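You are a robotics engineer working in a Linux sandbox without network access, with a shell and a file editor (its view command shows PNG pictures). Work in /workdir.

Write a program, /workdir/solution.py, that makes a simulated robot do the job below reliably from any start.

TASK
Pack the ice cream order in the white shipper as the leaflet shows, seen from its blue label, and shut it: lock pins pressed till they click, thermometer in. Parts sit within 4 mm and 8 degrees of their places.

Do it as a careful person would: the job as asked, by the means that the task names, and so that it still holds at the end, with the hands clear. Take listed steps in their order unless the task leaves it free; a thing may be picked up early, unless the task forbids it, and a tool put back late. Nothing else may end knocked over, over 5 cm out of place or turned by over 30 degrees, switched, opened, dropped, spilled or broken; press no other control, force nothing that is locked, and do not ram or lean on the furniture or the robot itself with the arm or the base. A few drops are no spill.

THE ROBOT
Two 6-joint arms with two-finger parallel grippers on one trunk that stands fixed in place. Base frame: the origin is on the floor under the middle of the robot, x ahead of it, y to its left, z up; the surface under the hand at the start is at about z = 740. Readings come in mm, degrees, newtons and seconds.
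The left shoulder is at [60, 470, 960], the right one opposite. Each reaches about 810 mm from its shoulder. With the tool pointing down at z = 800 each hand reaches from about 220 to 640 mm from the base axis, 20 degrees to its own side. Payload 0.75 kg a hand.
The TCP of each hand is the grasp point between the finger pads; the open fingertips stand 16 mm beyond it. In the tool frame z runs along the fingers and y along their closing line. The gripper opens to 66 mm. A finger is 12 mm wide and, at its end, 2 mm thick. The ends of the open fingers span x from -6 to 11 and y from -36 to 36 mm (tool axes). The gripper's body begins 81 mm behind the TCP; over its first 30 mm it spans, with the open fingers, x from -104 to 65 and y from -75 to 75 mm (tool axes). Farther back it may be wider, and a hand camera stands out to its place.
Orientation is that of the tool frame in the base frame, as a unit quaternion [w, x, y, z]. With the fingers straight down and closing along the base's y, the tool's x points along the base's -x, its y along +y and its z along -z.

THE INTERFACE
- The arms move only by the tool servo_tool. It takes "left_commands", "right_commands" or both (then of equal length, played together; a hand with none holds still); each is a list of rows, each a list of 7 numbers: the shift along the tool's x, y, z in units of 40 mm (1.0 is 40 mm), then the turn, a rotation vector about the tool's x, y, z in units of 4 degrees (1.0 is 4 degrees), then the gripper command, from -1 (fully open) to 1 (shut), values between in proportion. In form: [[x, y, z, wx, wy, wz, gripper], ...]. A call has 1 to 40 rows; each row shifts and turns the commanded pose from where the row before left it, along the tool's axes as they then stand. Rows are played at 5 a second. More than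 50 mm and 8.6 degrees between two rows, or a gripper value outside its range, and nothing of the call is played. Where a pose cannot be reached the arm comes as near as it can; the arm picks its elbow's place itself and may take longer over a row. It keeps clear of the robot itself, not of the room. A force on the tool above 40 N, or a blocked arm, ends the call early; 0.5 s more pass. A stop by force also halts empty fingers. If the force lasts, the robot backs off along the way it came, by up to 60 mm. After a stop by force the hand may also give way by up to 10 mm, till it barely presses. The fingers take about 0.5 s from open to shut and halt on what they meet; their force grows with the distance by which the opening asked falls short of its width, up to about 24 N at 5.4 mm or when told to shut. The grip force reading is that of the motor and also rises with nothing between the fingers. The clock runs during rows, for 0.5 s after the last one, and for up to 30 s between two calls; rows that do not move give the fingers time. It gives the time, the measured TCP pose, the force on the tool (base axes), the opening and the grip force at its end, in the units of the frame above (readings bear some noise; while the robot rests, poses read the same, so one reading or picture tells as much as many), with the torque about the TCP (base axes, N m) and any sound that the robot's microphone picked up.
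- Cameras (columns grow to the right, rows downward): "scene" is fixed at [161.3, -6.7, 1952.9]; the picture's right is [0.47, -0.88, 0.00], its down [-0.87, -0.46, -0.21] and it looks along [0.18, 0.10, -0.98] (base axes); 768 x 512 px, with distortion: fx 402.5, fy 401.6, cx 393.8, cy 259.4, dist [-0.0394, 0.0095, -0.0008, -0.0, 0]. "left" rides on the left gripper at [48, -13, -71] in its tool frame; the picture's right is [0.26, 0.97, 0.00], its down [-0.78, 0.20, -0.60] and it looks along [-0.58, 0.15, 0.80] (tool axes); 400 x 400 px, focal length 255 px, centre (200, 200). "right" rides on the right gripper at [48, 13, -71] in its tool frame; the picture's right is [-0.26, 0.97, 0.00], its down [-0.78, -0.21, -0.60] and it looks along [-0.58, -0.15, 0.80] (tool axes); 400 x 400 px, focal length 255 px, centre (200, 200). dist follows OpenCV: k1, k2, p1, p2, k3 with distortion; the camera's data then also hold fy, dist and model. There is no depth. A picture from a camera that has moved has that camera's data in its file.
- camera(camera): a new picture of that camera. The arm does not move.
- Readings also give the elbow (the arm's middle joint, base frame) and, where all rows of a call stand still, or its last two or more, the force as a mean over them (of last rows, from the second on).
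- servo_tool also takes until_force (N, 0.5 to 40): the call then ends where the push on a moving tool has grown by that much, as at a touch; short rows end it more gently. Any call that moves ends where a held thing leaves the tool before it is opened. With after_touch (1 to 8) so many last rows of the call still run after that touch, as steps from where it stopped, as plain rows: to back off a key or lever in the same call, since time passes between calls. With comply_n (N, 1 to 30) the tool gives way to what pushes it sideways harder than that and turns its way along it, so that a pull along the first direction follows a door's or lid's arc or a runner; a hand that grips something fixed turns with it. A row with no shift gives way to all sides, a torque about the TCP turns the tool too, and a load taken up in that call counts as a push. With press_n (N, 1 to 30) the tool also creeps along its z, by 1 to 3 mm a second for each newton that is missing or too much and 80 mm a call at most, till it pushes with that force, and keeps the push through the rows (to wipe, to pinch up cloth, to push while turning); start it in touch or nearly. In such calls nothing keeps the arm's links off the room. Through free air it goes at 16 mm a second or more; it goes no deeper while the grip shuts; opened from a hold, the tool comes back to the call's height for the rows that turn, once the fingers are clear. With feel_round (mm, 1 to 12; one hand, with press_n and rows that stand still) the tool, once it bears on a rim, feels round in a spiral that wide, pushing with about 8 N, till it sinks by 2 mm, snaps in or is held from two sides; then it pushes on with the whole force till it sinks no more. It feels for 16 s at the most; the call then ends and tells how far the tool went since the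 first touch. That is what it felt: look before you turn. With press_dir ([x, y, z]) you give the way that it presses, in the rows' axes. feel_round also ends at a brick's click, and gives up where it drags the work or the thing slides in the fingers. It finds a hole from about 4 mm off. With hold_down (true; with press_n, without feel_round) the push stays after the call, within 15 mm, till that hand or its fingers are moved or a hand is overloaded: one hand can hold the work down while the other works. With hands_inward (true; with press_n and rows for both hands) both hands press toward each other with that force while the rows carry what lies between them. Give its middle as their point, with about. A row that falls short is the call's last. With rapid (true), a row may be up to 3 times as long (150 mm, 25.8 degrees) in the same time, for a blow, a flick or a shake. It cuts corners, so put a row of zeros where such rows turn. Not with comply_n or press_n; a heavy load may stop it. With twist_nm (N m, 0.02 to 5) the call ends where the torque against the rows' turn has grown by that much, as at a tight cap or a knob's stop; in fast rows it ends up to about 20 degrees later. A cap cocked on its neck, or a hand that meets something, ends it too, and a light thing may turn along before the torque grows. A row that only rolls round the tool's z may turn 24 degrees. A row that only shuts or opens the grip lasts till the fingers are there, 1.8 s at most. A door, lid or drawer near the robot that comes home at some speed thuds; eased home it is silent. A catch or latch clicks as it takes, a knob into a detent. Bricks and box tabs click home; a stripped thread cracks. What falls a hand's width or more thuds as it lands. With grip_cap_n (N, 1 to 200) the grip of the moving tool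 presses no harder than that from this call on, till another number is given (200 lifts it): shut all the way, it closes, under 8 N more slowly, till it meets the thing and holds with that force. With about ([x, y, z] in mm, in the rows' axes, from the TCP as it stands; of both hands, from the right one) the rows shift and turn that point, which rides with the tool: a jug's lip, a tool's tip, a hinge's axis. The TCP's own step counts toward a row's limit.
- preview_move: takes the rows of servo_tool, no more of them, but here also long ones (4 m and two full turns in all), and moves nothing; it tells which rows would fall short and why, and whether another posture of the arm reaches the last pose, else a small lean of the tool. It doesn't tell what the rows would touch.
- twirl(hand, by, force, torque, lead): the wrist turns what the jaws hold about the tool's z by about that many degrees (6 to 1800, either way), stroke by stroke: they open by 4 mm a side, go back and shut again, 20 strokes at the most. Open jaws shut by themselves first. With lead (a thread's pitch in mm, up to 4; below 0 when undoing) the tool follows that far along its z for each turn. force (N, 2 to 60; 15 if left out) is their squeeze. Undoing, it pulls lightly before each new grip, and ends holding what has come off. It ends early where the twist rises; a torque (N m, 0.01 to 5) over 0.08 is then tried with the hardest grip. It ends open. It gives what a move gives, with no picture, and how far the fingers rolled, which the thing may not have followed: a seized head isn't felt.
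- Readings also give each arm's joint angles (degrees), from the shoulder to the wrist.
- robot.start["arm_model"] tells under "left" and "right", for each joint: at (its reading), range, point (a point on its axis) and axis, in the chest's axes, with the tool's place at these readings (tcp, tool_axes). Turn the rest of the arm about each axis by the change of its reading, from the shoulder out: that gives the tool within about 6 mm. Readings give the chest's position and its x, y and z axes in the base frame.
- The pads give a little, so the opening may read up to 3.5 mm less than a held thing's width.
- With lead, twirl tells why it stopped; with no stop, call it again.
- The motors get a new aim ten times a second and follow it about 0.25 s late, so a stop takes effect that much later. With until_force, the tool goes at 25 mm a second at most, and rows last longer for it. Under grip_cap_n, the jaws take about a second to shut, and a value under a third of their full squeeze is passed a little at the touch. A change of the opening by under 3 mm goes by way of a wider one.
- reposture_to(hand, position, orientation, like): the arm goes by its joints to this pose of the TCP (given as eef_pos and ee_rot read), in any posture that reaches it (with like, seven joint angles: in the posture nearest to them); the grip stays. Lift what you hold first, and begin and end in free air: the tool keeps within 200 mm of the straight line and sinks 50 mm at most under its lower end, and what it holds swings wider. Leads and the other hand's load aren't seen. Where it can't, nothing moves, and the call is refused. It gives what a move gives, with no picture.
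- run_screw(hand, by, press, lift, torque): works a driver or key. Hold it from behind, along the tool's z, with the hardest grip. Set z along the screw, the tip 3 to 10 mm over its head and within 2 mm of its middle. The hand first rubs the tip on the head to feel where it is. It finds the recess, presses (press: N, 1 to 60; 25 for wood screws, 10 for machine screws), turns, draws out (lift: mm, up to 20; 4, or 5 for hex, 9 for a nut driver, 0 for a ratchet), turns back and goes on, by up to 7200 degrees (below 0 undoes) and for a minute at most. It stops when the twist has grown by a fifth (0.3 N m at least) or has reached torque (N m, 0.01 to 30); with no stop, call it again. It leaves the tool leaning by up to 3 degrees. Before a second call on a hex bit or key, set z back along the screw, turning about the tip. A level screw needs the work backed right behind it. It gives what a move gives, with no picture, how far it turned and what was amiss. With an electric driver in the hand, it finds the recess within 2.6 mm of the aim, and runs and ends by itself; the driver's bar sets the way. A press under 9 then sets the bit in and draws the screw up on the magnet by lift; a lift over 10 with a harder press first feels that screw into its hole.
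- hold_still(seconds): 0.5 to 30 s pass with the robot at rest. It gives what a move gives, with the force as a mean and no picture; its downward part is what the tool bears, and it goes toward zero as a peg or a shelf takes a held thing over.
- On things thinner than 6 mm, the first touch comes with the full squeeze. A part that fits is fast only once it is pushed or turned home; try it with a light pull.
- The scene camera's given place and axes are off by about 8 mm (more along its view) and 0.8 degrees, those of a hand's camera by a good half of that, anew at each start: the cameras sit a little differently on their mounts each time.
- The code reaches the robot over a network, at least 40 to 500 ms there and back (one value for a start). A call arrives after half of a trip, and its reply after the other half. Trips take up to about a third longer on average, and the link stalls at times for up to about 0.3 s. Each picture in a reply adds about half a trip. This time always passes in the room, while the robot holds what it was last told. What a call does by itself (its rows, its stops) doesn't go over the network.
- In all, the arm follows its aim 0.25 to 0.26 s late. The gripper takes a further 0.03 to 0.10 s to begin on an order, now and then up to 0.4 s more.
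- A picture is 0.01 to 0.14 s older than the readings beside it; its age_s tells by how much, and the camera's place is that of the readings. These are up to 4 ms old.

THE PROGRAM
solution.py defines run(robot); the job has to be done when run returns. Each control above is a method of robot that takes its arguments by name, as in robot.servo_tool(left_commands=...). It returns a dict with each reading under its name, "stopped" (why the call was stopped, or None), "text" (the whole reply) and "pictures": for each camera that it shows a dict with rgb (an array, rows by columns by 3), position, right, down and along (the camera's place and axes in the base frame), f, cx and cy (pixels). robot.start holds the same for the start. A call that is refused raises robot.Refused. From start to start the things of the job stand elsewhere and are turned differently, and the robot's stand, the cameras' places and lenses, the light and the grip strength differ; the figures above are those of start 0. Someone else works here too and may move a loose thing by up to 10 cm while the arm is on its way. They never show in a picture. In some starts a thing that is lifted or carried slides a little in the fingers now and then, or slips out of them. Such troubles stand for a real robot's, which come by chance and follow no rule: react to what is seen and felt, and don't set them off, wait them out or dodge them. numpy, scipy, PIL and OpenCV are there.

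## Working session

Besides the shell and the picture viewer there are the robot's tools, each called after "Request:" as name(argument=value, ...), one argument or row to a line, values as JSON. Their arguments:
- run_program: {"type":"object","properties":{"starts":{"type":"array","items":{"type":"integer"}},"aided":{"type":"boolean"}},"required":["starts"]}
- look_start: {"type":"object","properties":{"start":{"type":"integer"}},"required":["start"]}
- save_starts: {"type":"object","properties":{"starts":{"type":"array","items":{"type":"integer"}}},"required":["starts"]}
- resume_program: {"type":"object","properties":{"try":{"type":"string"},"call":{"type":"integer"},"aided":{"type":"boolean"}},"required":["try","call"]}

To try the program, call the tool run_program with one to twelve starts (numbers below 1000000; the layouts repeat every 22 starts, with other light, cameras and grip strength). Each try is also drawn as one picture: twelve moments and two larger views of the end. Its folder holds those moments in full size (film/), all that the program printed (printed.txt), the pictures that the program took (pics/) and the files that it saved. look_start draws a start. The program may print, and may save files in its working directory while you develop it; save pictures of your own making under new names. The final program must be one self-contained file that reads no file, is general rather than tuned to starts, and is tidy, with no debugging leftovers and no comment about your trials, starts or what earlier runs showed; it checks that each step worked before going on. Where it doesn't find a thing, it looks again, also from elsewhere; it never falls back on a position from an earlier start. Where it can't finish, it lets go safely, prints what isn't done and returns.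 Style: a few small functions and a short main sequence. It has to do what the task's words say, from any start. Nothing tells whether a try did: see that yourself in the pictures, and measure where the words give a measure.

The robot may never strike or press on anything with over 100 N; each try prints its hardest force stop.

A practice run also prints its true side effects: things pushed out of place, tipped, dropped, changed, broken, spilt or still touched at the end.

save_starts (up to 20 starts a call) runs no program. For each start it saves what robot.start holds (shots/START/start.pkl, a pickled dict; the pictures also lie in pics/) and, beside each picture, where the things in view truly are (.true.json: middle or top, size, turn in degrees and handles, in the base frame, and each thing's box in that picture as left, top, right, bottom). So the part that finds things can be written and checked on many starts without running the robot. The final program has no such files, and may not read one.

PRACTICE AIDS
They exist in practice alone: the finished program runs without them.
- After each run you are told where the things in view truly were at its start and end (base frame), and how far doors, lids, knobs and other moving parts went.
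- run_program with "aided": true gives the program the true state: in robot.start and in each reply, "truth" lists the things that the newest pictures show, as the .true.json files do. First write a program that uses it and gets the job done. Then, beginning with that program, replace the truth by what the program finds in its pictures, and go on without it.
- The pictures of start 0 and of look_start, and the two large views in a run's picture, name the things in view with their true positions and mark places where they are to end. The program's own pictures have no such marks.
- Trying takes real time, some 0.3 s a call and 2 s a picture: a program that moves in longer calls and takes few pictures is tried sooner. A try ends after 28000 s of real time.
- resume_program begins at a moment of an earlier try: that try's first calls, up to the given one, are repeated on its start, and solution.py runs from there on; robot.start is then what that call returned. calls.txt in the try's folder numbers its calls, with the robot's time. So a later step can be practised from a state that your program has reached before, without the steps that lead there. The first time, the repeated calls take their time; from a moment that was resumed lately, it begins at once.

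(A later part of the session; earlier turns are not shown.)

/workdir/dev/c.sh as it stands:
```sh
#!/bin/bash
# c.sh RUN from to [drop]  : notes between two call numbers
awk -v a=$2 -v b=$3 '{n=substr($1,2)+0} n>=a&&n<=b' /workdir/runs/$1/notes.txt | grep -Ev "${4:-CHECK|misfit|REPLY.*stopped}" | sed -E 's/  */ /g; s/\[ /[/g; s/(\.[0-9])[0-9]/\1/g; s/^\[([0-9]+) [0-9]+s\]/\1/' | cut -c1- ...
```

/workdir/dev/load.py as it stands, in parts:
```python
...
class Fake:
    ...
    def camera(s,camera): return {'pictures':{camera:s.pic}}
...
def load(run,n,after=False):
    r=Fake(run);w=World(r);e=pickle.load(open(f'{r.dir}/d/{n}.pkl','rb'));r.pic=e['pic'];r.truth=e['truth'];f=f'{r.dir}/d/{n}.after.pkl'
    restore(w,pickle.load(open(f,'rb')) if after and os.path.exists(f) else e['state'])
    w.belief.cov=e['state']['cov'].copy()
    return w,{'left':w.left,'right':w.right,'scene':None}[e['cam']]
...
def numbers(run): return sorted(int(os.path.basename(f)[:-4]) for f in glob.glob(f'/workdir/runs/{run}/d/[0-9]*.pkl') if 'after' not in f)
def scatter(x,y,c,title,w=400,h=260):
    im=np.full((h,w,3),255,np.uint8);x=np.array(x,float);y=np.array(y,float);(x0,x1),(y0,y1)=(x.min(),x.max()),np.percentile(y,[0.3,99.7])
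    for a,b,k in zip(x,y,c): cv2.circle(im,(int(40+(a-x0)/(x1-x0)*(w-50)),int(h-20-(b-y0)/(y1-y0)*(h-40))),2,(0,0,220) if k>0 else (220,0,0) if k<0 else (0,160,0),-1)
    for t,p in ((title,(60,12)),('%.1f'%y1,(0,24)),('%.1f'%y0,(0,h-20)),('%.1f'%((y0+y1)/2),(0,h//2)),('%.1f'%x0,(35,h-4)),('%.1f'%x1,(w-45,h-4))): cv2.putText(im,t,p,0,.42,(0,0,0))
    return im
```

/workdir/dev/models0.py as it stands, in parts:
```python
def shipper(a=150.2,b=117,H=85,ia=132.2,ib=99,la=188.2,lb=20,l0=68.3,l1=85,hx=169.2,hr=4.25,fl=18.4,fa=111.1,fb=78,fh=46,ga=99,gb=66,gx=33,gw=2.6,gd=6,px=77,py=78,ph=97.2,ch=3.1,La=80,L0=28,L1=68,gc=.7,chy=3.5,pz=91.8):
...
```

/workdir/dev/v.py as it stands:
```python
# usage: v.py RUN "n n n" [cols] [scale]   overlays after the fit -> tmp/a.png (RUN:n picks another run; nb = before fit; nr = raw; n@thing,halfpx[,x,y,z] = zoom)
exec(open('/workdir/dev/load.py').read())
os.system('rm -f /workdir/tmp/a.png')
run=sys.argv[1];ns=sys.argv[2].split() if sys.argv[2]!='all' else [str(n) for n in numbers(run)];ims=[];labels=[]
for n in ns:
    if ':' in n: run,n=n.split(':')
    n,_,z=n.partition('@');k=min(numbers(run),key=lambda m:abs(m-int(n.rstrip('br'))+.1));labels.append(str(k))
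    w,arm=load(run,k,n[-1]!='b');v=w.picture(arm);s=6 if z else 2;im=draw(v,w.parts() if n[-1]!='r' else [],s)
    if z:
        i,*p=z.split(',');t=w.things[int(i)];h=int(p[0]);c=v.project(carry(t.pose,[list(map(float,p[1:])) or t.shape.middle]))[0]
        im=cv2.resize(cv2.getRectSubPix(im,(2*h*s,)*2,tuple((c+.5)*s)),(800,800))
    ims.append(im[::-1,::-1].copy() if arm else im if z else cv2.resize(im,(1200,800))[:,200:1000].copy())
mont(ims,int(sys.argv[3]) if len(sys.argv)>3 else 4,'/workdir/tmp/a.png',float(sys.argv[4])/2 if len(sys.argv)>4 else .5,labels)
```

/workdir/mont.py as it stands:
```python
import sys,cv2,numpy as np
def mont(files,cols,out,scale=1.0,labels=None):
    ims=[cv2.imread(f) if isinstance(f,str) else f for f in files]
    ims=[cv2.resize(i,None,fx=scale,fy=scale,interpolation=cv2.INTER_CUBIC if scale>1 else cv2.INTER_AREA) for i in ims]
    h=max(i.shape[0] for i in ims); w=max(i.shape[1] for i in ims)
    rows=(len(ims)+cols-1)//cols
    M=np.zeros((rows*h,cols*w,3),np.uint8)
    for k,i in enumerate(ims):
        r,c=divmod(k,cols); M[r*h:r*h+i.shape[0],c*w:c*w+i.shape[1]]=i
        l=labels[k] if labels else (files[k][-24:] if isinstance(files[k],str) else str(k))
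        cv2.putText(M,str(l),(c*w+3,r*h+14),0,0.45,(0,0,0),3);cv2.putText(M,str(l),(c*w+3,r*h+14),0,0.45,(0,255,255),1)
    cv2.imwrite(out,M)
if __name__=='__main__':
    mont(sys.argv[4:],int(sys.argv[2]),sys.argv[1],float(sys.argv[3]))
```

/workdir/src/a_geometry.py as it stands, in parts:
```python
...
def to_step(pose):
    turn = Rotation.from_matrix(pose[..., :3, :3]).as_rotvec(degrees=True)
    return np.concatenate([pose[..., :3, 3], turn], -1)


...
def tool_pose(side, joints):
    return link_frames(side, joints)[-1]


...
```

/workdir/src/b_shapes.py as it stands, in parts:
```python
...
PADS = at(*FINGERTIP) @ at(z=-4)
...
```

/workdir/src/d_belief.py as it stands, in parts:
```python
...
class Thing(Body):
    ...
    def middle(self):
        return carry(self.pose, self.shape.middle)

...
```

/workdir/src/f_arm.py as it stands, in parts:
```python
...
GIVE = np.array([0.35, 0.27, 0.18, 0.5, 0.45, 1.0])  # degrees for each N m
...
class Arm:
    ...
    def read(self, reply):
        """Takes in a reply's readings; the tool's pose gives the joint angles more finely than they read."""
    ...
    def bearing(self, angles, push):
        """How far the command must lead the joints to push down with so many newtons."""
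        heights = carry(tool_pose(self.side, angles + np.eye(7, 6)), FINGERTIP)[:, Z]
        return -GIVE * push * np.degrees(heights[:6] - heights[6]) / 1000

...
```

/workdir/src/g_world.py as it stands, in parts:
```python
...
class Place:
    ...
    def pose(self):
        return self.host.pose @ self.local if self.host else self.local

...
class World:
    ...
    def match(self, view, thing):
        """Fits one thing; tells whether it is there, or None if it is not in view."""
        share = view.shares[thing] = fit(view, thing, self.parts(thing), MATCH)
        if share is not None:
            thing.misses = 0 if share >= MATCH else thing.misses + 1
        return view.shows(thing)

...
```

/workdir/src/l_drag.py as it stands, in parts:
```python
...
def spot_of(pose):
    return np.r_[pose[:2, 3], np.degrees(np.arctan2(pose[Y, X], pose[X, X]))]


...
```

View /workdir/tmp/a.png

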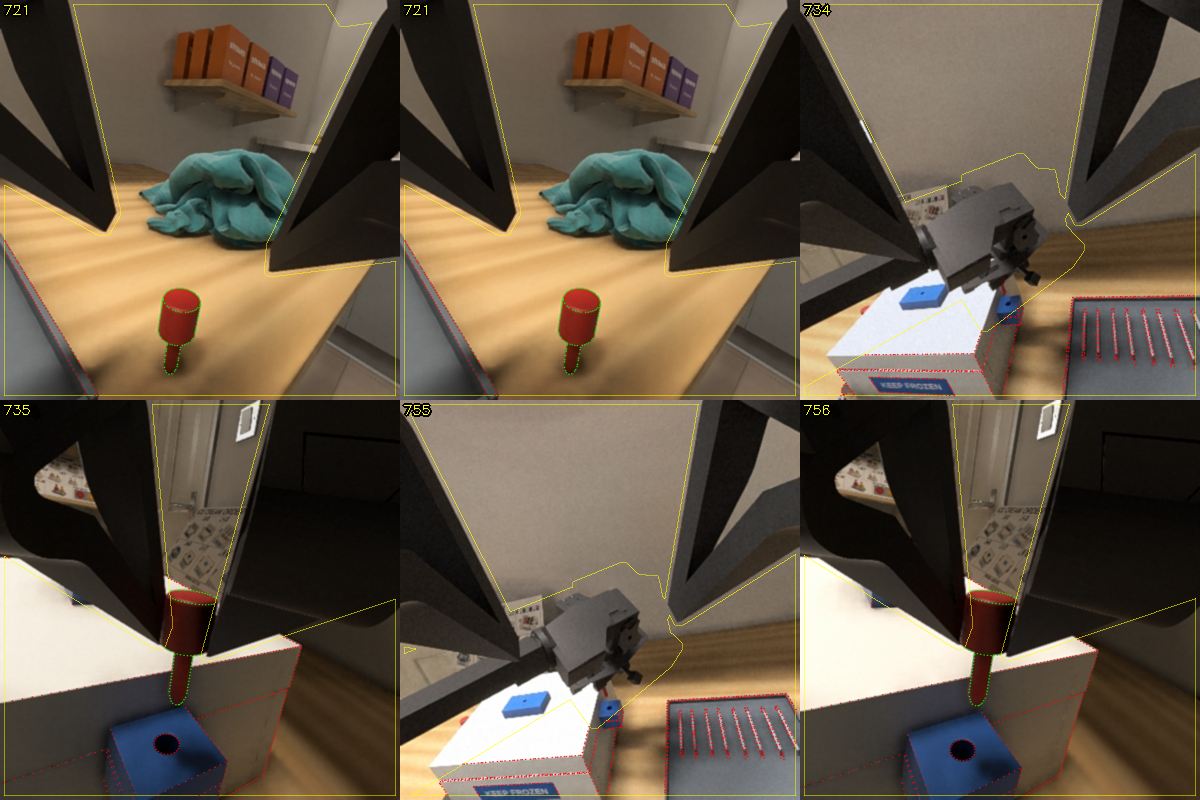

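```bash
cd /workdir && cat > tmp/e.py <<'EOF'
exec(open('/workdir/dev/load.py').read())
for run,cp in (('024_start6',718),('024_start19',None),('024_start11',None)):
    M=pickle.load(open(f'runs/{run}/d/moves.pkl','rb'));w=World(Fake(run));k=0;P=(6,9,11,13,15,17);n=0
    for i,(side,learn,start,angles,got,ways,lead,fr) in enumerate(M):
        d=(tool_pose(side,angles)-tool_pose(side,start))[:3,3]
        if not learn and abs(d[2]+2)<.04 and norm(d[:2])<.15 and i>len(M)*.55:
            arm=w.left if side>0 else w.right;b=arm.bearing(angles,P[k%6]);k+=1;n+=1
            if n<8: print(run[-2:],P[(k-1)%6],angles.round(),'bearing',b,'defl',angles+b-got,'lever',-arm.bearing(angles,1)/GIVE)
        else: k=0
EOF
python tmp/e.py | sed -E 's/  +/ /g' | head -24; sed -n 723,728p runs/024_start6/calls.txt | cut -c1-200;  sed -n 746,752p runs/024_start6/calls.txt | cut -c1-300
```

```text
t6 6 [ -2. 32. 81. -13. 65. 97.] bearing [-0. 0.8 0.3 0.11 0.01 -0. ] defl [0.03 0.72 0.18 0.12 0.18 0.08] lever [ 0. -0.49 -0.28 -0.04 -0. 0. ]
t6 9 [ -2. 33. 81. -13. 65. 97.] bearing [-0. 1.2 0.45 0.16 0.01 -0. ] defl [-0.04 0.99 0.06 0.28 0.7 -0.17] lever [ 0. -0.49 -0.28 -0.04 -0. 0. ]
t6 6 [ 42. 58. 44. -41. 80. 98.] bearing [-0. 0.94 0.32 0.4 -0.04 -0. ] defl [-0.08 0.74 0.19 0.8 0.17 -0.21] lever [ 0. -0.58 -0.3 -0.13 0.02 0. ]
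t6 9 [ 42. 58. 44. -42. 80. 98.] bearing [-0. 1.41 0.48 0.61 -0.07 -0. ] defl [-0.2 1.52 0.28 1.23 -0.09 0.15] lever [ 0. -0.58 -0.3 -0.13 0.02 0. ]
t6 11 [ 42. 58. 44. -42. 80. 98.] bearing [-0. 1.73 0.58 0.75 -0.09 -0. ] defl [-0.18 2.06 0. 1.45 0.15 -0.15] lever [ 0. -0.58 -0.3 -0.14 0.02 0. ]
t6 13 [ 42. 58. 45. -43. 79. 98.] bearing [-0. 2.04 0.69 0.89 -0.11 -0. ] defl [-0.19 2.2 0.49 1.5 -0.21 -0.02] lever [ 0. -0.58 -0.3 -0.14 0.02 0. ]
t6 15 [ 43. 58. 45. -44. 79. 98.] bearing [-0. 2.35 0.8 1.04 -0.14 -0. ] defl [-0.2 2.46 0.59 1.79 -0.21 -0.14] lever [ 0. -0.58 -0.29 -0.14 0.02 0. ]
19 6 [ 8. 35. 77. 9. 68. -82.] bearing [-0. 0.81 0.3 -0.08 -0.01 -0. ] defl [ 0.04 0.93 0.22 -0.16 -0.01 -0.05] lever [ 0. -0.5 -0.28 0.03 0. 0. ]
19 9 [ 7. 35. 77. 9. 68. -82.] bearing [-0. 1.21 0.45 -0.12 -0.01 -0. ] defl [-0.01 0.79 0.43 -0.19 0.25 0.1 ] lever [ 0. -0.5 -0.28 0.03 0. 0. ]
19 11 [ 7. 35. 78. 9. 67. -82.] bearing [-0. 1.48 0.54 -0.15 -0.02 -0. ] defl [ 0.04 1.37 0.6 -0.14 -0.05 -0.06] lever [ 0. -0.5 -0.27 0.03 0. 0. ]
19 6 [ 41. 60. 43. 20. 30. -26.] bearing [-0. 1.2 0.48 -0.11 0.39 -0. ] defl [-0.05 1.38 -0.07 -0.07 0.98 -0.19] lever [ 0. -0.74 -0.45 0.04 -0.14 0. ]
19 9 [ 41. 60. 43. 20. 29. -26.] bearing [-0. 1.79 0.72 -0.16 0.58 -0. ] defl [-0.11 1.51 0.52 0.39 1.02 -0.78] lever [ 0. -0.74 -0.45 0.04 -0.14 0. ]
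11 6 [ -6. 32. 85. 25. 64. -103.] bearing [-0. 0.78 0.29 -0.21 -0.03 0. ] defl [-0.02 0.91 0.31 -0.14 -0.1 -0.25] lever [ 0. -0.48 -0.27 0.07 0.01 -0. ]
11 9 [ -6. 32. 85. 25. 64. -103.] bearing [-0. 1.17 0.44 -0.32 -0.04 0. ] defl [-0.02 0.78 0.5 -0.32 0.07 -0.12] lever [ 0. -0.48 -0.27 0.07 0.01 -0. ]
11 11 [ -6. 33. 85. 25. 63. -103.] bearing [-0. 1.43 0.53 -0.38 -0.06 0. ] defl [ 0.03 1.44 0.27 -0.59 0.32 0.16] lever [ 0. -0.48 -0.27 0.07 0.01 -0. ]
11 6 [ 27. 55. 45. 27. 64. -68.] bearing [-0. 1.03 0.39 -0.25 0.13 0. ] defl [ 0.04 0.83 0.18 -0.29 0.5 0.08] lever [ 0. -0.64 -0.36 0.08 -0.05 -0. ]
11 9 [ 27. 55. 45. 27. 64. -68.] bearing [-0. 1.55 0.58 -0.38 0.19 0. ] defl [ 0.04 1.51 0.63 -0.5 0.07 0.37] lever [ 0. -0.64 -0.36 0.08 -0.05 -0. ]
11 11 [ 27. 55. 45. 27. 63. -68.] bearing [-0. 1.89 0.7 -0.47 0.23 0. ] defl [ 0.03 2.37 -0.02 -0.7 0.77 0.26] lever [ 0. -0.64 -0.36 0.08 -0.05 -0. ]
723 1560.1 s camera
724 1562.4 s servo_tool
725 1564.2 s servo_tool
726 1565.7 s servo_tool
727 1567.3 s servo_tool
728 1568.4 s servo_tool
746 1607.1 s servo_tool
747 1609.3 s servo_tool
748 1611.2 s servo_tool
749 1613.2 s servo_tool
750 1615.1 s servo_tool
751 1617.1 s servo_tool
752 1618.7 s servo_tool
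```

```bash
cd /workdir && cat > dev/stats.py <<'EOF'
import re,sys,glob,numpy as np
np.set_printoptions(precision=1,suppress=True,linewidth=170)
def vec(s): return np.array(s.split(),float)
G=[];O=[];V={}
for f in sorted(glob.glob(f'/workdir/runs/{sys.argv[1]}*/notes.txt')):
    last=0;name=''
    for l in open(f):
        m=re.match(r'\[(\d+) \d+s\] (.*)',l)
        if not m: continue
        n,t=int(m[1]),m[2];b=re.findall(r'\[([^\]]*)\]',t)
        if t.startswith('plan'): name=' '.join(t.split()[1:3])
        if t.startswith('at grasp'): G.append((np.linalg.norm(vec(b[0])[:3]),n-last,f.split('/')[-2],n,name,vec(b[0])[:3],vec(b[1])))
        if t.startswith('over'): O.append((np.linalg.norm(vec(b[0])[:2]),n-last,f.split('/')[-2],n,name,vec(b[0])[:3],vec(b[2])))
        if t.startswith('VERDICT') and b: V.setdefault(t.split('[')[0].split()[-1],[]).append((round(float(np.linalg.norm(vec(b[0]))),1),int(t.split()[-1])))
        last=n
for L in (G,O):
    print(len(L),'pct',np.percentile([g[0] for g in L],[50,80,95]),'calls',np.bincount([g[1] for g in L]))
    for g in sorted(L,key=lambda g:-g[0])[:6]: print('  ',*g[1:])
for k,v in V.items(): print(k,len(v),'median',np.median([a for a,_ in v]),sorted(v)[-4:])
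EOF
python dev/stats.py 024 | head -30
```

```text
129 pct [1.1 1.7 2.9] calls [ 0 49 30 23 27]
   4 024_start19 447 pistachio cup [-3.4 -0.3 -5. ] [56. 63. 34.  1. 73. -3.]
   4 024_start6 727 lock pin [5.6 0.6 2. ] [ 68.  62.  50. -13.  30.  19.]
   4 024_start19 626 ice brick [-2.6  0.6 -3.6] [ 54.  54.  50.  21.  54. -46.]
   4 024_start4 985 thermometer left [-0.   3.1 -2.2] [ -24.   35.  126.   54.   59. -161.]
   4 024_start19 312 strawberry cup [-3.   0.7 -2.1] [34. 42. 76. -0. 61.  9.]
   4 024_start4 633 ice brick [ 2.8 -0.9  0.8] [ 47.  64.  36. -34.  55.  60.]
136 pct [0.8 1.3 2.3] calls [ 0 74 25 22 15]
   1 024_start17 785 thermometer left [ 2.9 -0.8  0.5] [ -2.  39. 101. -38.  67. -38.]
   1 024_start11 961 thermometer left [ 1.1  2.7 -0.8] [ -6.  37. 106. -39.  64. -39.]
   1 024_start4 701 ice brick [ 1.3 -2.6  1.8] [ 41.  27. 102.  39.  37. -78.]
   1 024_start17 399 pistachio cup [-1.2 -2.4 -0.5] [58. 50. 60.  0. 71. -2.]
   1 024_start17 615 ice brick [-0.7  2.5 -0.8] [ 56.  33.  86.   8.  53. -40.]
   4 024_start4 930 lock pin [ 0.1 -2.5 -0.2] [ -1.  28.  85.  12.  67. -90.]
divider 15 median 1.3 [(1.4, 0), (1.6, 0), (1.7, 0), (2.1, 0)]
cup 30 median 1.6 [(2.6, 0), (2.7, 0), (3.0, 0), (3.3, 0)]
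brick 21 median 1.5 [(2.3, 0), (2.7, 0), (2.8, 0), (3.4, 0)]
lid 5 median 1.0 [(1.0, 0), (1.0, 0), (1.0, 0), (1.0, 0)]
pin 9 median 1.4 [(1.4, 0), (1.7, 1), (1.8, 0), (1.8, 1)]
thermometer 4 median 1.2999999999999998 [(0.5, 0), (1.2, 0), (1.4, 0), (1.6, 0)]
```

```bash
cd /workdir && dev/c.sh 024_start11 672 700 "CHECK|misfit|lower" 20; echo; dev/c.sh 024_start4 95 175 "CHECK|misfit|look|lower" 40
```

```text
675 look R dira2:94 sh0:79 brtr3:95 li1:94 icbr7:78 icbr9:79 shdi5:90 icbr8:94 chcu13:85 chcu14:87 stcu12:100 stcu11:88 lopi17:86 lopi18:100 th19:80
675 plan ice brick left 1.8 start 0.7 2
678 look L brtr3:75 icbr9:96
680 look L brtr3:76 icbr9:66
681 MISHAP something is in the left hand's way
686 look S sh0:77 dira2:92 brtr3:80 li1:99 lodi4:84 icbr7:90 icbr8:98 shdi5:76 shdi6:75 icbr10:100 stcu11:72 picu15:74 chcu14:66 chcu13:77 stcu12:77 picu16:78 th19:84
686 plan ice brick left 1.9 start 0.7 2
688 look L brtr3:80 icbr9:96
690 look L icbr9:27! brtr3:56
691 look L icbr9:99 brtr3:56
692 at grasp [-0.1 0.4 -0.5 -0.0 0.2 -0.0] [57. 56. 45. 11. 64. -36.]
694 gripped 17.6
695 stop seat 0.6 0
698 look R sh0:86 li1:91 lodi4:100 dira2:89 icbr7:81 shdi5:97 shdi6:94 chcu13:93 picu16:92 chcu14:86 stcu12:98 icbr8:96 th19:88 picu15:98 icbr9:82
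699 look L sh0:98 dira2:99 brtr3:74 shdi6:100 lodi4:91 chcu13:92 chcu14:97 picu16:95 picu15:85 shdi5:89 icbr10:95 lopi18:83 stcu11:95 icbr9:69

105 at grasp [-0.6 -0.7 0.0 0.0 0.1 0.0] [30. 56. 46. 10. 74. 110.]
107 gripped 17.8
109 dragged [-0.6 -5.5 0.0 0.3 1.2 0.9 ] [1.4 -0.2 0.4 0.1 0.2 -0.3] 17.8
111 dragged [0.1 -3.3 0.2 0.2 1.3 1.0] [0.6 -0.8 0.2 0.3 0.0 -1.0] 17.8
113 dragged [0.1 0.6 0.2 -0.2 1.1 0.3] [0.9 -1.3 0.4 0.2 0.0 -1.2] 17.8
115 dragged [-1.0 -2.2 -0.0 0.8 1.7 -0.0] [1.5 -1.5 0.5 0.3 0.3 -1.0] 17.8
117 dragged [-1.2 -2.9 -0.3 1.6 2.1 -0.2] [0.6 -2.0 -0.2 0.3 -0.1 -0.9] 17.8
119 dragged [1.8 -9.5 0.2 -0.5 1.0 -0.3] [-0.2 -1.5 -0.8 0.3 -0.2 -0.9] 17.8
121 dragged [2.4 -4.2 0.0 -0.1 1.1 1.1 ] [-0.2 -0.1 -0.6 0.3 0. -1.5] 17.8
123 dragged [-0.4 -3.5 0.1 -0.3 1.1 0.8 ] [-1.3 -1.4 -0.6 0.3 -0.0 -2.1] 17.8
125 dragged [-2.3 6.8 0.1 -0.3 1.1 -1.6] [-1.0 -1.9 -0.5 0.5 -0.1 -0.9] 17.8
127 dragged [1.3 0.9 0.1 -0.3 1.1 0.3] [0.6 -1.0 -0.4 0.3 0.0 -1.2] 17.8
129 dragged [-0.1 -3.6 0.2 -0.5 1.0 0.6] [-0.9 -1.9 -0.7 0.2 -0.3 -1.6] 17.8
131 dragged [0.6 -1.9 0.0 0.2 2.0 0.8] [-1.9 -0.9 -1.6 0.2 -0.2 -2.2] 17.8
133 dragged [0.6 -0.4 -0.1 0.1 2.2 -0.0] [-2.5 0.1 -0.7 0.3 -0.1 -2.1] 17.8
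135 dragged [-0.1 0.3 0.2 -0.3 1.2 0.0] [-1.2 -1.5 -0.7 0.2 -0.2 -2.1] 17.8
137 dragged [-0.7 -0.9 0.0 0.8 2.0 0.0] [-3.9 -1.1 -1.2 0.2 -0.3 -1.9 ] 17.9
139 dragged [-2.1 -1.0 -0.5 1.8 3.3 0.6 ] [-3.5 -2.2 -1.5 0.3 -0.6 -1.8] 17.9
141 dragged [2.5 -0.0 0.0 -1.0 0.3 -1.1] [-2.6 -2.0 -1.5 0.3 -0.4 -1.6] 17.9
146 berth [549.8 278.4 95.8] [4.2] [567.7 277.0 96.4] [-3.0 -7.6 -7.5]
146 plan long divider left inf start inf 1
146 MISHAP the long divider cannot be grasped as it lies
147 STOCK divider rack True 6
149 plan long divider left 2.4 start 2.3 1
157 at grasp [-0.8 -0.8 -0.1 -0.0 0.0 -0.2] [34. 29. 105. -0. 46. -54.]
159 gripped 2.9
160 stop seat 0.1 0
169 over [-0.4 0.1 0.6 0.0 0.0 0.0] in hand [0.4 -0.1 0.2 -0.0 -0.0 -0.2 ] [22. 42. 67. -0. 70. -63.]
```

```bash
cd /workdir && dev/c.sh 024_start4 70 146 "CHECK|misfit|lower|dragged|look L sh0:(9|10)" 30 | cut -c1-140; python dev/v.py 024_start11 "678 680 690 691 024_start4:135 139 141 145" 4 0.8
```

```text
70 look L brtr3:74 dira2:97 icbr8:90 icbr9:88 sh0:66 icbr10:82 picu16:91 icbr7:92 stcu12:92 shdi6:100 picu15:96 chcu13:94 lodi4:100 lopi17:9
72 look R sh0:84 brtr3:72 dira2:58 picu15:69 stcu12:58 icbr7:90 picu16:64 li1:93 icbr10:60 lodi4:53! icbr8:70 shdi6:56 lopi17:61 th19:94 icb
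72 candidates chocolate cup (0.3, array([354., -244., 781.]), 0.1) (0.2, array([348., -272., 765.]), 0.1) (0.2, array([353., -265., 766.]), 
74 look R brtr3:93 sh0:74 chcu14:33! icbr8:92 icbr7:95 dira2:42! icbr9:96 stcu12:67 picu15:93 picu16:72 li1:94 chcu13:67 icbr10:89 lodi4:60 
74 candidates chocolate cup (0.4, array([358., -301., 765.]), 0.1) (0.4, array([357., -297., 766.]), 1.0) (0.1, array([360., -258., 766.]), 
76 look R brtr3:85 sh0:73 chcu14:59 icbr10:89 icbr9:94 icbr8:95 icbr7:93 picu15:85 stcu12:60 li1:90 picu16:59 chcu13:80 th19:84
78 look R brtr3:88 sh0:74 dira2:68 li1:60 chcu14:18! icbr7:96 icbr8:96 stcu12:68 picu15:94 picu16:75 icbr9:93 lodi4:8! shdi6:0! chcu13:81 lo
78 candidates chocolate cup (0.2, array([358., -297., 766.]), 1.0) (0.1, array([343., -330., 765.]), 0.1) (0.1, array([366., -287., 765.]), 
80 look R brtr3:89 sh0:75 chcu14:58 icbr9:93 icbr10:88 icbr8:94 icbr7:96 stcu12:70 picu15:89 chcu13:85 li1:92 picu16:78 th19:72
80 berth [700.3 173.3 172.5] [186.2] [568.1 276.3 96.3] [149.8 178.8 176.9]
80 plan thermometer left 3.0 start 1.5 77
82 look L sh0:81 th19:92 li1:4!
84 look L sh0:86 th19:92
85 at grasp [-0.7 0.7 -0.1 0.0 -0.1 -0.2] [16. 42. 77. 0. 60. -12.]
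87 gripped 4.5
88 stop [346.3 439.8 798.3 0. 180. 0. ] 0.0 0
90 look L dira2:99 shdi5:100 li1:92 lodi4:95 th19:91
91 over [-1.0 -1.5 -1.4 0.2 -0.1 0.0] in hand [0.7 -0.0 -0.5 0.0 0.0 -0. ] [6. 11. 133. 0. 36. -9.]
99 look L dira2:99 sh0:82 li1:99 shdi5:97 th19:92
103 look L sh0:86 dira2:98 li1:100 lodi4:83
105 at grasp [-0.6 -0.7 0.0 0.0 0.1 0.0] [30. 56. 46. 10. 74. 110.]
107 gripped 17.8
111 look L dira2:100 sh0:89
113 look L dira2:100 sh0:93 li1:100
115 look L dira2:99 sh0:88 li1:94
117 look L dira2:97 sh0:76 li1:100
119 look L dira2:99 sh0:84
121 look L dira2:97 sh0:88 lodi4:82
123 look L dira2:97 sh0:83 lodi4:57
125 look L dira2:41! sh0:79 li1:100
```

View /workdir/tmp/a.png

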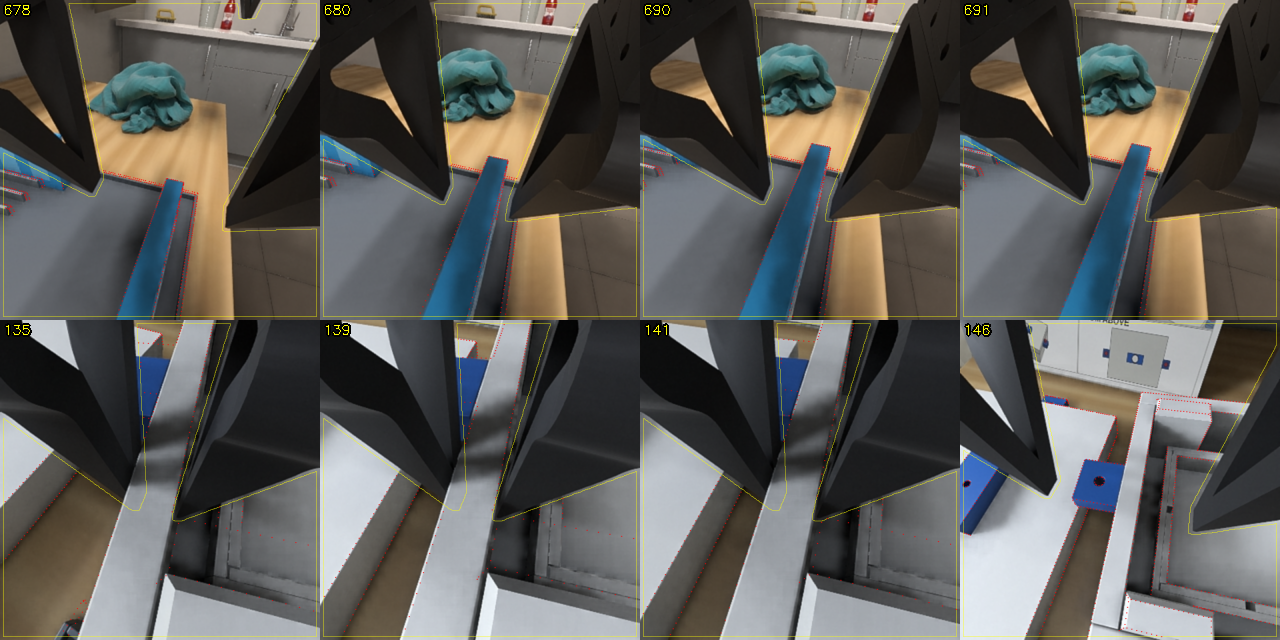

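```bash
cd /workdir && cat > tmp/e.py <<'EOF'
exec(open('/workdir/dev/load.py').read())
for n in [n for n in numbers('024_start4') if 107<n<147]:
    w,a=load('024_start4',n,True);T=[q for q in w.robot.truth if 'insul' in q['name'] or 'long' in q['name']]
    print(n,spot_of(w.shipper.pose).round(),[(q['centre'],q['yaw']) for q in T],w.dividers[0].middle.round())
M=pickle.load(open(f'runs/024_start11/d/moves.pkl','rb'))
w,a=load('024_start11',680,True)
for i,(side,learn,start,angles,got,ways,lead,fr) in enumerate(M):
    if abs(start-a.angles).max()<.05 or abs(got-a.angles).max()<.05:
        print(start,angles,angles-got,ways,(tool_pose(1,angles)-tool_pose(1,got))[:3,3])
for n in (678,680,686,688,690,691):
    w,a=load('024_start11',n,True);print(n,to_step(w.things[9].pose),[(q['centre'],q['yaw']) for q in w.robot.truth if 'brick' in q['name'] and q['centre'][0]<450 and q['centre'][1]<0],to_step(inv(w.things[9].pose)@w.left.pose@PADS)[:3])
EOF
python tmp/e.py | sed -E 's/  +/ /g;s/\.0//g' | head -34
```

```text
109 [694. 185. 169.] [([691, 177, 789], 168), ([406, 240, 768], -90)] [406. 241. 768.]
111 [685. 189. 164.] [([681, 182, 788], 164), ([406, 240, 768], -90)] [406. 241. 768.]
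113 [675. 192. 159.] [([672, 186, 788], 158), ([406, 240, 768], -90)] [406. 241. 768.]
115 [669. 201. 153.] [([664, 192, 788], 153), ([406, 240, 768], -90)] [406. 241. 768.]
117 [662. 207. 149.] [([654, 199, 789], 148), ([406, 240, 768], -90)] [406. 241. 768.]
119 [655. 221. 144.] [([643, 205, 789], 143), ([406, 240, 768], -90)] [406. 241. 768.]
121 [647. 223. 140.] [([634, 206, 788], 140), ([406, 240, 768], -90)] [406. 241. 768.]
123 [645. 227. 135.] [([630, 211, 788], 135), ([406, 240, 768], -90)] [406. 241. 768.]
125 [626. 233. 128.] [([611, 221, 789], 128), ([402, 241, 768], -89)] [406. 241. 768.]
127 [620. 238. 125.] [([605, 227, 789], 125), ([399, 242, 768], -88)] [406. 241. 768.]
129 [617. 246. 121.] [([600, 235, 789], 121), ([399, 242, 768], -88)] [406. 241. 768.]
131 [611. 252. 116.] [([594, 244, 789], 116), ([399, 242, 768], -88)] [406. 241. 768.]
133 [601. 258. 111.] [([584, 252, 788], 110), ([399, 242, 768], -88)] [406. 241. 768.]
135 [592. 263. 106.] [([575, 257, 789], 106), ([399, 242, 768], -88)] [406. 241. 768.]
137 [582. 269. 101.] [([565, 266, 788], 101), ([399, 242, 768], -88)] [406. 241. 768.]
139 [569. 274. 97.] [([553, 274, 789], 96), ([399, 242, 768], -88)] [406. 241. 768.]
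141 [568. 279. 95.] [([550, 276, 789], 96), ([399, 242, 768], -88)] [406. 241. 768.]
146 [550. 278. 96.] [([550, 276, 788], 96), ([399, 242, 768], -88)] [406. 241. 768.]
[ 57.68 56.11 32.5 8.89 75.38 -36.68] [ 58.27 59.95 32.24 8.69 71.82 -36.46] [ 06 0.46 06 -02 -0.14 0.11] [ 1. 1. -1. -1. -1. 1.] [-0.81 0.17 -5.42]
[ 58.21 59.49 32.18 8.71 71.96 -36.57] [ 58.28 62.28 32.94 8.7 69.31 -37.27] [ 08 -0.43 -2.26 -0.12 1.21 0.33] [ 1. 1. 1. 0. -1. -1.] [ 2.46 -5.33 17.54]
678 [374.49 -879 746.93 1.82 -1.3 90.24] [([377, -90, 789], 90)] [ 10.31 -0.35 137.83]
680 [375.1 -87.58 746.75 25 -1.59 89.9 ] [([377, -90, 789], 90)] [ 1.23 0.3 105.61]
686 [375.11 -87.57 746.76 25 -1.6 89.9 ] [([377, -90, 789], 90)] [ 194 2.79 134.51]
688 [374.69 -88.62 7473 1.77 -1.4 90.26] [([377, -90, 789], 90)] [ 26.18 0.66 128.83]
690 [374.68 -88.63 7474 1.76 -1.4 90.25] [([377, -90, 789], 90)] [ 14.32 -01 101.74]
691 [374.75 -885 747.13 1.16 -1.17 90.12] [([377, -90, 789], 90)] [ 12.76 -0.34 101.84]
```

```bash
cd /workdir && cat > dev/m5.py <<'EOF'
exec(open('/workdir/dev/load.py').read())
R=[]
for f in glob.glob(f'/workdir/runs/{sys.argv[1]}*/d/moves.pkl'):
    for side,learn,start,angles,got,ways,lead,fr in pickle.load(open(f,'rb')):
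        if learn: R.append(np.r_[angles,got-angles,ways,(tool_pose(side,got)-tool_pose(side,angles))[2,3],abs(angles-start)[1],lead[1],lead[2]])
R=np.array(R);print(len(R))
mont([scatter(R[:,1],R[:,8],R[:,14],'elbow err vs shoulder'),scatter(R[:,2],R[:,8],R[:,14],'elbow err vs elbow'),scatter(R[:,1],R[:,7],R[:,13],'shoulder err vs shoulder'),
 scatter(R[:,1],R[:,18],R[:,13],'z err vs shoulder'),scatter(R[:,2],R[:,18],R[:,13],'z err vs elbow'),scatter(np.log10(R[:,19]+.01),R[:,7],R[:,13],'shoulder err vs log travel')],3,'/workdir/tmp/a.png',1,['']*6)
for r in R[np.argsort(-abs(R[:,18]))[:12]]: print(r[:6].round(),r[7:9],r[13:15],r[18:].round(1))
EOF
python dev/m5.py 024 | sed -E 's/  +/ /g' | head -14
```

```text
1795
[ 45. 51. 51. -48. 81. 99.] [3.47 0.16] [-1. -1.] [-37.3 3.7 -1.3 -0.4]
[ 46. 63. 29. -51. 100. 101.] [3.29 0.36] [-1. -1.] [-36.3 4. -1.4 -0.9]
[ 45. 49. 56. -48. 78. 101.] [ 3.55 -0.31] [-1. 1.] [-34.6 5. -1.5 -0.5]
[ 46. 60. 38. -50. 96. 105.] [ 3.6 -0.55] [-1. 1.] [-33.9 6.5 -1.6 -1. ]
[ 45. 48. 59. -48. 77. 102.] [ 2.93 -0.31] [-1. 1.] [-27.6 4.3 -1.7 -0.4]
[ 47. 59. 42. -51. 94. 107.] [2.7 0.17] [-1. 1.] [-26.7 5. -1.7 -0.8]
[ 46. 60. 36. -51. 96. 103.] [1. 0.98] [1. 1.] [-19.3 1. -1.7 -0.4]
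[ 58. 62. 33. 9. 69. -37.] [0.43 2.26] [1. 1.] [-17.5 2.8 -1.9 -0.4]
[ 45. 54. 45. -46. 91. 104.] [ 1.05 -0.05] [1. 1.] [-13.5 2.5 -1.7 -0.4]
[ 44. 57. 41. -46. 92. 104.] [ 0.67 -0.13] [ 1. -1.] [-9.9 1.9 -1.9 -0.3]
[57. 63. 35. -1. 73. -1.] [0.15 1.47] [ 1. -1.] [-9.7 0.2 -1.4 -1. ]
[ 58. 58. 41. 10. 64. -34.] [0.44 0.87] [-1. -1.] [-9.6 0.5 -1.9 -0.2]
```

View /workdir/tmp/a.png

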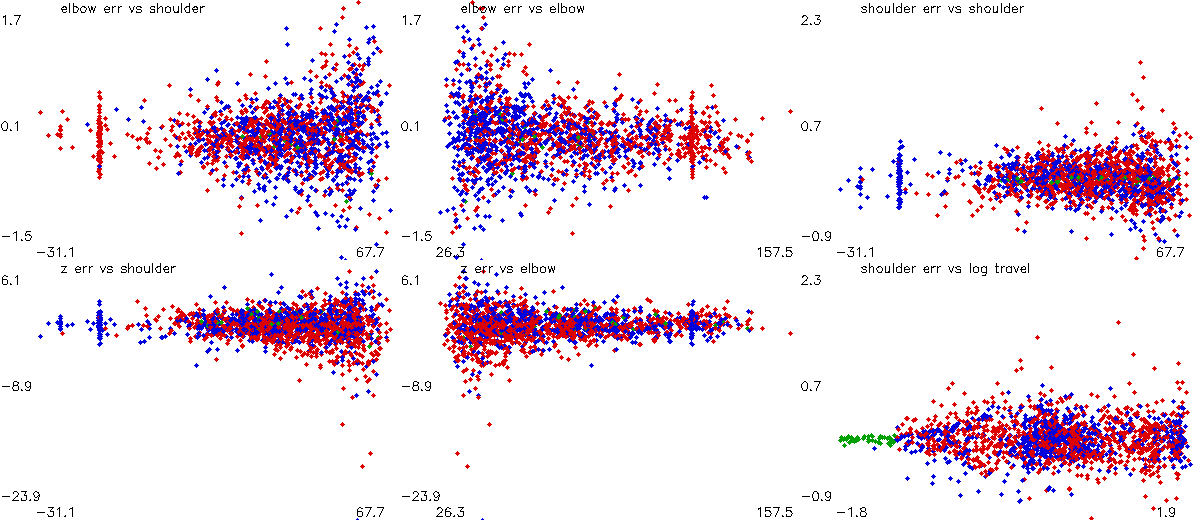

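```bash
cd /workdir && dev/c.sh 024_start4 30 68 "CHECK|misfit|lower" 30 | grep -oE "^[0-9]+ (look .|cand.{80}|STOCK.*)|chcu14:[0-9]+" | tr '\n' ' ' | cut -c1-1500; echo; dev/c.sh 024_start4 398 420 "CHECK|misfit|lower" 30 | grep -oE "^[0-9]+ (look .|cand.{80}|STOCK.*)|chcu14:[0-9]+" | tr '\n' ' ' | cut -c1-700; echo;  grep -oE "^.[0-9]+ .* look .|stcu1[12]:[0-9]+!" runs/024_start11/notes.txt | grep -B1 stcu | tr '\n' ' ' | cut -c1-600; python dev/v.py 024_start4 "74@14,60 76@14,60 80@14,60 80r 405b 408" 3 0.8
```

```text
30 look R 32 look R 34 look R 36 look L 36 candidates strawberry cup (0.6, array([629., -315., 766.]), 1.0) (0.6, array([392.,  38 look R 38 candidates strawberry cup (0.6, array([392., -115., 774.]), 1.0) (0.2, array([357.,  40 look R 40 candidates chocolate cup (0.4, array([493., -321., 766.]), 1.0) (0.4, array([357., - 42 look R 42 candidates chocolate cup (0.4, array([358., -296., 766.]), 1.0) (0.2, array([473., - 44 look R chcu14:46 44 candidates chocolate cup (0.2, array([358., -298., 766.]), 1.0) (0.1, array([351., - 46 look R chcu14:0 46 candidates chocolate cup (0.1, array([474., -171., 774.]), 1.0) (0.1, array([325., - 48 look R chcu14:0 48 candidates chocolate cup (0.1, array([394., -41., 774.]), 1.0) (0.1, array([331., 21 48 candidates pistachio cup (0.6, array([473., -169., 774.]), 1.0) (0.5, array([391., - 50 look R 50 candidates pistachio cup (0.5, array([390., -39., 774.]), 1.0) (0.2, array([357., -2 52 look R 52 candidates lock pin (0.4, array([315., 7., 764.]), 1.0) (0.3, array([300., 234., 764 54 look R 54 candidates lock pin (0.3, array([300., 234., 764.]), 1.0) (0.1, array([771., 485., 7 56 look L 56 candidates thermometer (0.4, array([549., 331., 769.]), -1.0) (0.2, array([360., -29 58 look L 60 look L 

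400 look R 401 look L 402 look S 404 look R chcu14:0 405 look R chcu14:21 406 look S 406 STOCK chocolate cup False 2 408 look R chcu14:20 410 look R 412 look R 412 candidates chocolate cup (0.4, array([418., -310., 766.]), 1.0) (0.3, array([415., - 414 look R chcu14:84 416 look R chcu14:83 418 look R chcu14:84 

[46 169s] look R stcu12:52! -- [55 272s] look R stcu12:54! -- [62 297s] look S stcu12:44! -- [206 596s] look S stcu12:33! -- [244 675s] look S stcu12:33! -- [282 752s] look S stcu12:40! [285 765s] look L stcu12:44! [287 769s] look L stcu12:50! -- [319 832s] look S stcu12:43! -- [358 921s] look R stcu12:46! 
```

View /workdir/tmp/a.png

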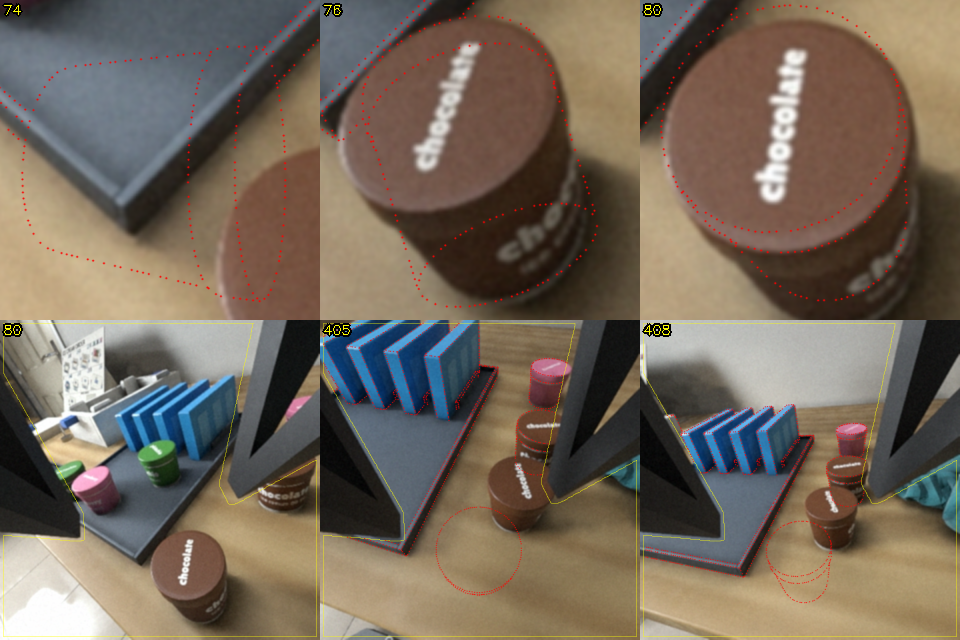

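```bash
cd /workdir && for r in 4 15 11; do echo == $r; dev/c.sh 024_start$r 20 45 "CHECK|cand" 30 | cut -c1-150; done; cat > tmp/e.py <<'EOF'
exec(open('/workdir/dev/load.py').read())
for r in (4,11,6,17,19):
    N=numbers(f'024_start{r}')
    for n in (34,N[-1]):
        w,a=load(f'024_start{r}',n,True);m=w.belief.mean;print(r,n,m[w.right.offset].round(1),m[w.right.camera.slot].round(1),'L',m[w.left.offset].round(1),m[w.left.camera.slot].round(1))
EOF
python tmp/e.py | sed -E 's/  +/ /g' | head
```

```text
== 4
23 look R sh0:90 brtr3:56 icbr7:86 icbr8:71 icbr9:82 li1:0! icbr10:91
26 look R brtr3:47! sh0:84 icbr7:84 icbr8:80 icbr10:65 icbr9:88
28 look R sh0:93 brtr3:57 icbr10:79 icbr9:85 icbr8:48! icbr7:60
30 look R brtr3:67 icbr8:82 icbr9:83 icbr7:88 icbr10:76
32 look R brtr3:84 sh0:77 icbr8:91 icbr9:92 icbr10:92 icbr7:97
34 look R brtr3:58 icbr10:97 icbr9:100 icbr8:100 icbr7:100
34 offset [0.2 0.5 -0.0 -0.8 -1.0 2.0] [0.0 0.1 0.2 0.0 0.1 0.1] [-3.1 -1.0 6.0 0.3 0.3 -0.5]
36 look L sh0:80 dira2:93 brtr3:62 lodi4:94 shdi5:100 shdi6:99 icbr7:95 li1:95 icbr8:88
38 look R brtr3:93 sh0:57 dira2:49! icbr10:82 icbr9:81 stcu11:90 icbr8:64 icbr7:55! li1:27! lodi4:49! shdi6:57 shdi5:47!
40 look R dira2:66 brtr3:50! stcu12:85 lodi4:48! shdi6:46! li1:37! shdi5:15!
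42 look R brtr3:86 dira2:56 sh0:56 chcu13:66 li1:43! icbr7:87 icbr8:96 icbr9:95 icbr10:73 stcu11:85 stcu12:46! lodi4:43! shdi6:72 shdi5:63
44 look R brtr3:84 dira2:58 sh0:56 chcu14:46! li1:59 chcu13:79 stcu12:40! icbr7:86 icbr8:57 lodi4:0! shdi6:0!
== 15
23 look R brtr3:76 sh0:91 icbr7:89 icbr9:97 icbr8:86 icbr10:93
26 look R brtr3:47! icbr9:97 icbr10:87 icbr8:97 icbr7:87 dira2:24!
28 look R dira2:57 brtr3:43! icbr7:92 lodi4:75 sh0:41! shdi6:88 shdi5:43! icbr8:74
31 look R dira2:53! brtr3:60 sh0:77 li1:61 icbr7:83 lodi4:60 shdi6:2! shdi5:0! icbr8:85
33 look R brtr3:86 dira2:48! icbr8:80 icbr7:69 icbr9:74
35 look R brtr3:66 icbr10:83 icbr9:81 icbr8:90
35 offset [-1.5 0.2 0.9 2.6 -0.1 -2.8] [0.1 0.2 0.3 0.0 0.1 0.2 ] [4.5 4.4 2.6 -0.2 -1.3 0.6 ]
37 look R dira2:37! brtr3:38! stcu11:92 li1:66 shdi6:16! lodi4:41! shdi5:18! icbr7:52!
39 look R brtr3:32! stcu12:74 icbr10:79 icbr9:88 sh0:0! icbr8:84 icbr7:70 stcu11:63
41 look R brtr3:24! icbr10:63 chcu13:93 icbr9:85 sh0:35!
43 look R sh0:68 brtr3:33! chcu14:47! dira2:56 icbr7:71 icbr9:0! icbr8:15!
45 look R sh0:72 brtr3:38! chcu14:90 dira2:49! icbr7:73 icbr8:12! li1:100 icbr9:36!
== 11
23 look R sh0:91 brtr3:60 icbr7:82 icbr8:94 icbr9:91 icbr10:98
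26 look R brtr3:88 icbr8:98 icbr10:94 icbr7:98 icbr9:100 dira2:89 sh0:83
28 look R sh0:87 brtr3:82 dira2:83 lodi4:91 icbr8:94 icbr7:79 icbr9:90 shdi6:98 li1:100 shdi5:97
30 look R sh0:86 dira2:92 brtr3:64 li1:94 lodi4:92 icbr8:89 icbr7:77 icbr9:88 shdi6:99 shdi5:88 icbr10:92
32 look R brtr3:82 icbr9:99 icbr10:98 icbr8:93 dira2:94 icbr7:96
34 look R brtr3:46! icbr10:96 icbr9:100 icbr8:100 icbr7:100 sh0:92
34 offset [0.1 -0.4 0.7 -0.3 -0.6 -2.3] [0.0 0.1 0.1 0.0 0.1 0.1] [-0.7 0.5 -0.0 -0.0 0.1 -0.1]
36 look R brtr3:74 dira2:67 stcu11:97 sh0:66 shdi6:85 icbr7:80
38 look R sh0:89 brtr3:92 dira2:71 icbr10:89 icbr9:96 icbr8:97 li1:0! stcu12:57 icbr7:99 lodi4:61 shdi5:72 shdi6:77
40 look R dira2:74 brtr3:99 chcu13:96 stcu11:99 li1:35! lodi4:82 shdi6:59 shdi5:58
42 look R dira2:88 brtr3:85 chcu14:95 sh0:71 icbr7:93 lodi4:78 shdi6:73 stcu11:86 li1:0! shdi5:51! icbr8:80
44 look R dira2:91 brtr3:100 picu15:99 chcu14:92 sh0:79 stcu11:98 shdi6:94
4 34 [ 0.3 0.5 -0.1 -0.8 -1.1 2.1] [-3.2 -1. 6.1 0.3 0.3 -0.6] L [-1. 0.1 -0.2 1.5 0.8 -2. ] [ 0.3 -4.7 4.7 -0.2 0.2 -0.1]
4 1038 [ 0.6 -0.1 0.1 -1.1 -1. 2. ] [-1.2 -2.9 10.7 0.3 -0.1 0. ] L [-0.6 0. -0.2 1.3 0.6 -2. ] [ 0.3 -4.7 4.7 -0.2 0.2 -0.2]
11 34 [ 0.1 -0.5 0.7 -0.4 -0.6 -2.4] [-0.7 0.5 -0.1 -0. 0.1 -0.1] L [-0.7 0.1 -0.3 1.5 1.1 2.6] [-0.3 4.8 -2.5 -0. 0.3 -0.2]
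11 1005 [ 0.3 -0.2 0.4 -0.4 -0.4 -2.3] [-0.6 0.5 0.1 -0. 0.1 -0.2] L [-0.5 0.1 -0.2 1.3 1.1 2.8] [-0. 5.1 -2.2 0.1 0.1 -0.3]
6 34 [ 1.4 0.3 -0.1 -3.5 -1.1 1.1] [-1.2 -2.9 -9.1 -0.4 -0.1 0.4] L [-1.1 0.4 -0.7 2. 2.2 0.9] [-4.4 0.4 -5. -0.4 0. 0.4]
6 1025 [ 1.6 0.2 0.1 -3.6 -1.2 1.2] [-0.7 -3.1 -8.3 -0.4 -0.3 0.5] L [-1.1 0.1 -0.5 2. 2.2 0.7] [-4.1 0.4 -4.4 -0.3 -0.1 0.4]
17 34 [-2.1 -0.6 0.6 3.4 1.5 0.2] [ 6.2 -4.7 -1.2 0.2 0.1 0.1] L [-0.2 -0.1 -0.1 2.3 -0.7 0.9] [ -0. -0.7 -11.1 0. -0. -0.1]
17 884 [-1.7 -0.4 0.4 3.2 1.6 0.8] [ 5.8 -4.8 -1.5 0.1 0.3 0. ] L [-0.5 -0. -0. 2.5 -0.8 0.5] [ 0. -0.8 -11.3 -0.1 0. -0. ]
19 34 [ 0.1 -0.2 0.4 -0.8 -3.3 1.8] [-2.2 -0.5 -6.9 0.1 -0.4 -0.1] L [-1. 0. -0.3 2.9 -1.8 0.2] [-2.8 2.3 0.6 0.1 0.1 -0.2]
19 892 [ 0.4 0.1 0. -1. -3.4 2.1] [-2.7 -0.4 -7.1 0.1 -0.1 -0.1] L [-1.1 0.1 -0.4 2.8 -1.8 0.2] [-2.6 2.4 0.5 0.2 -0. -0.2]
```

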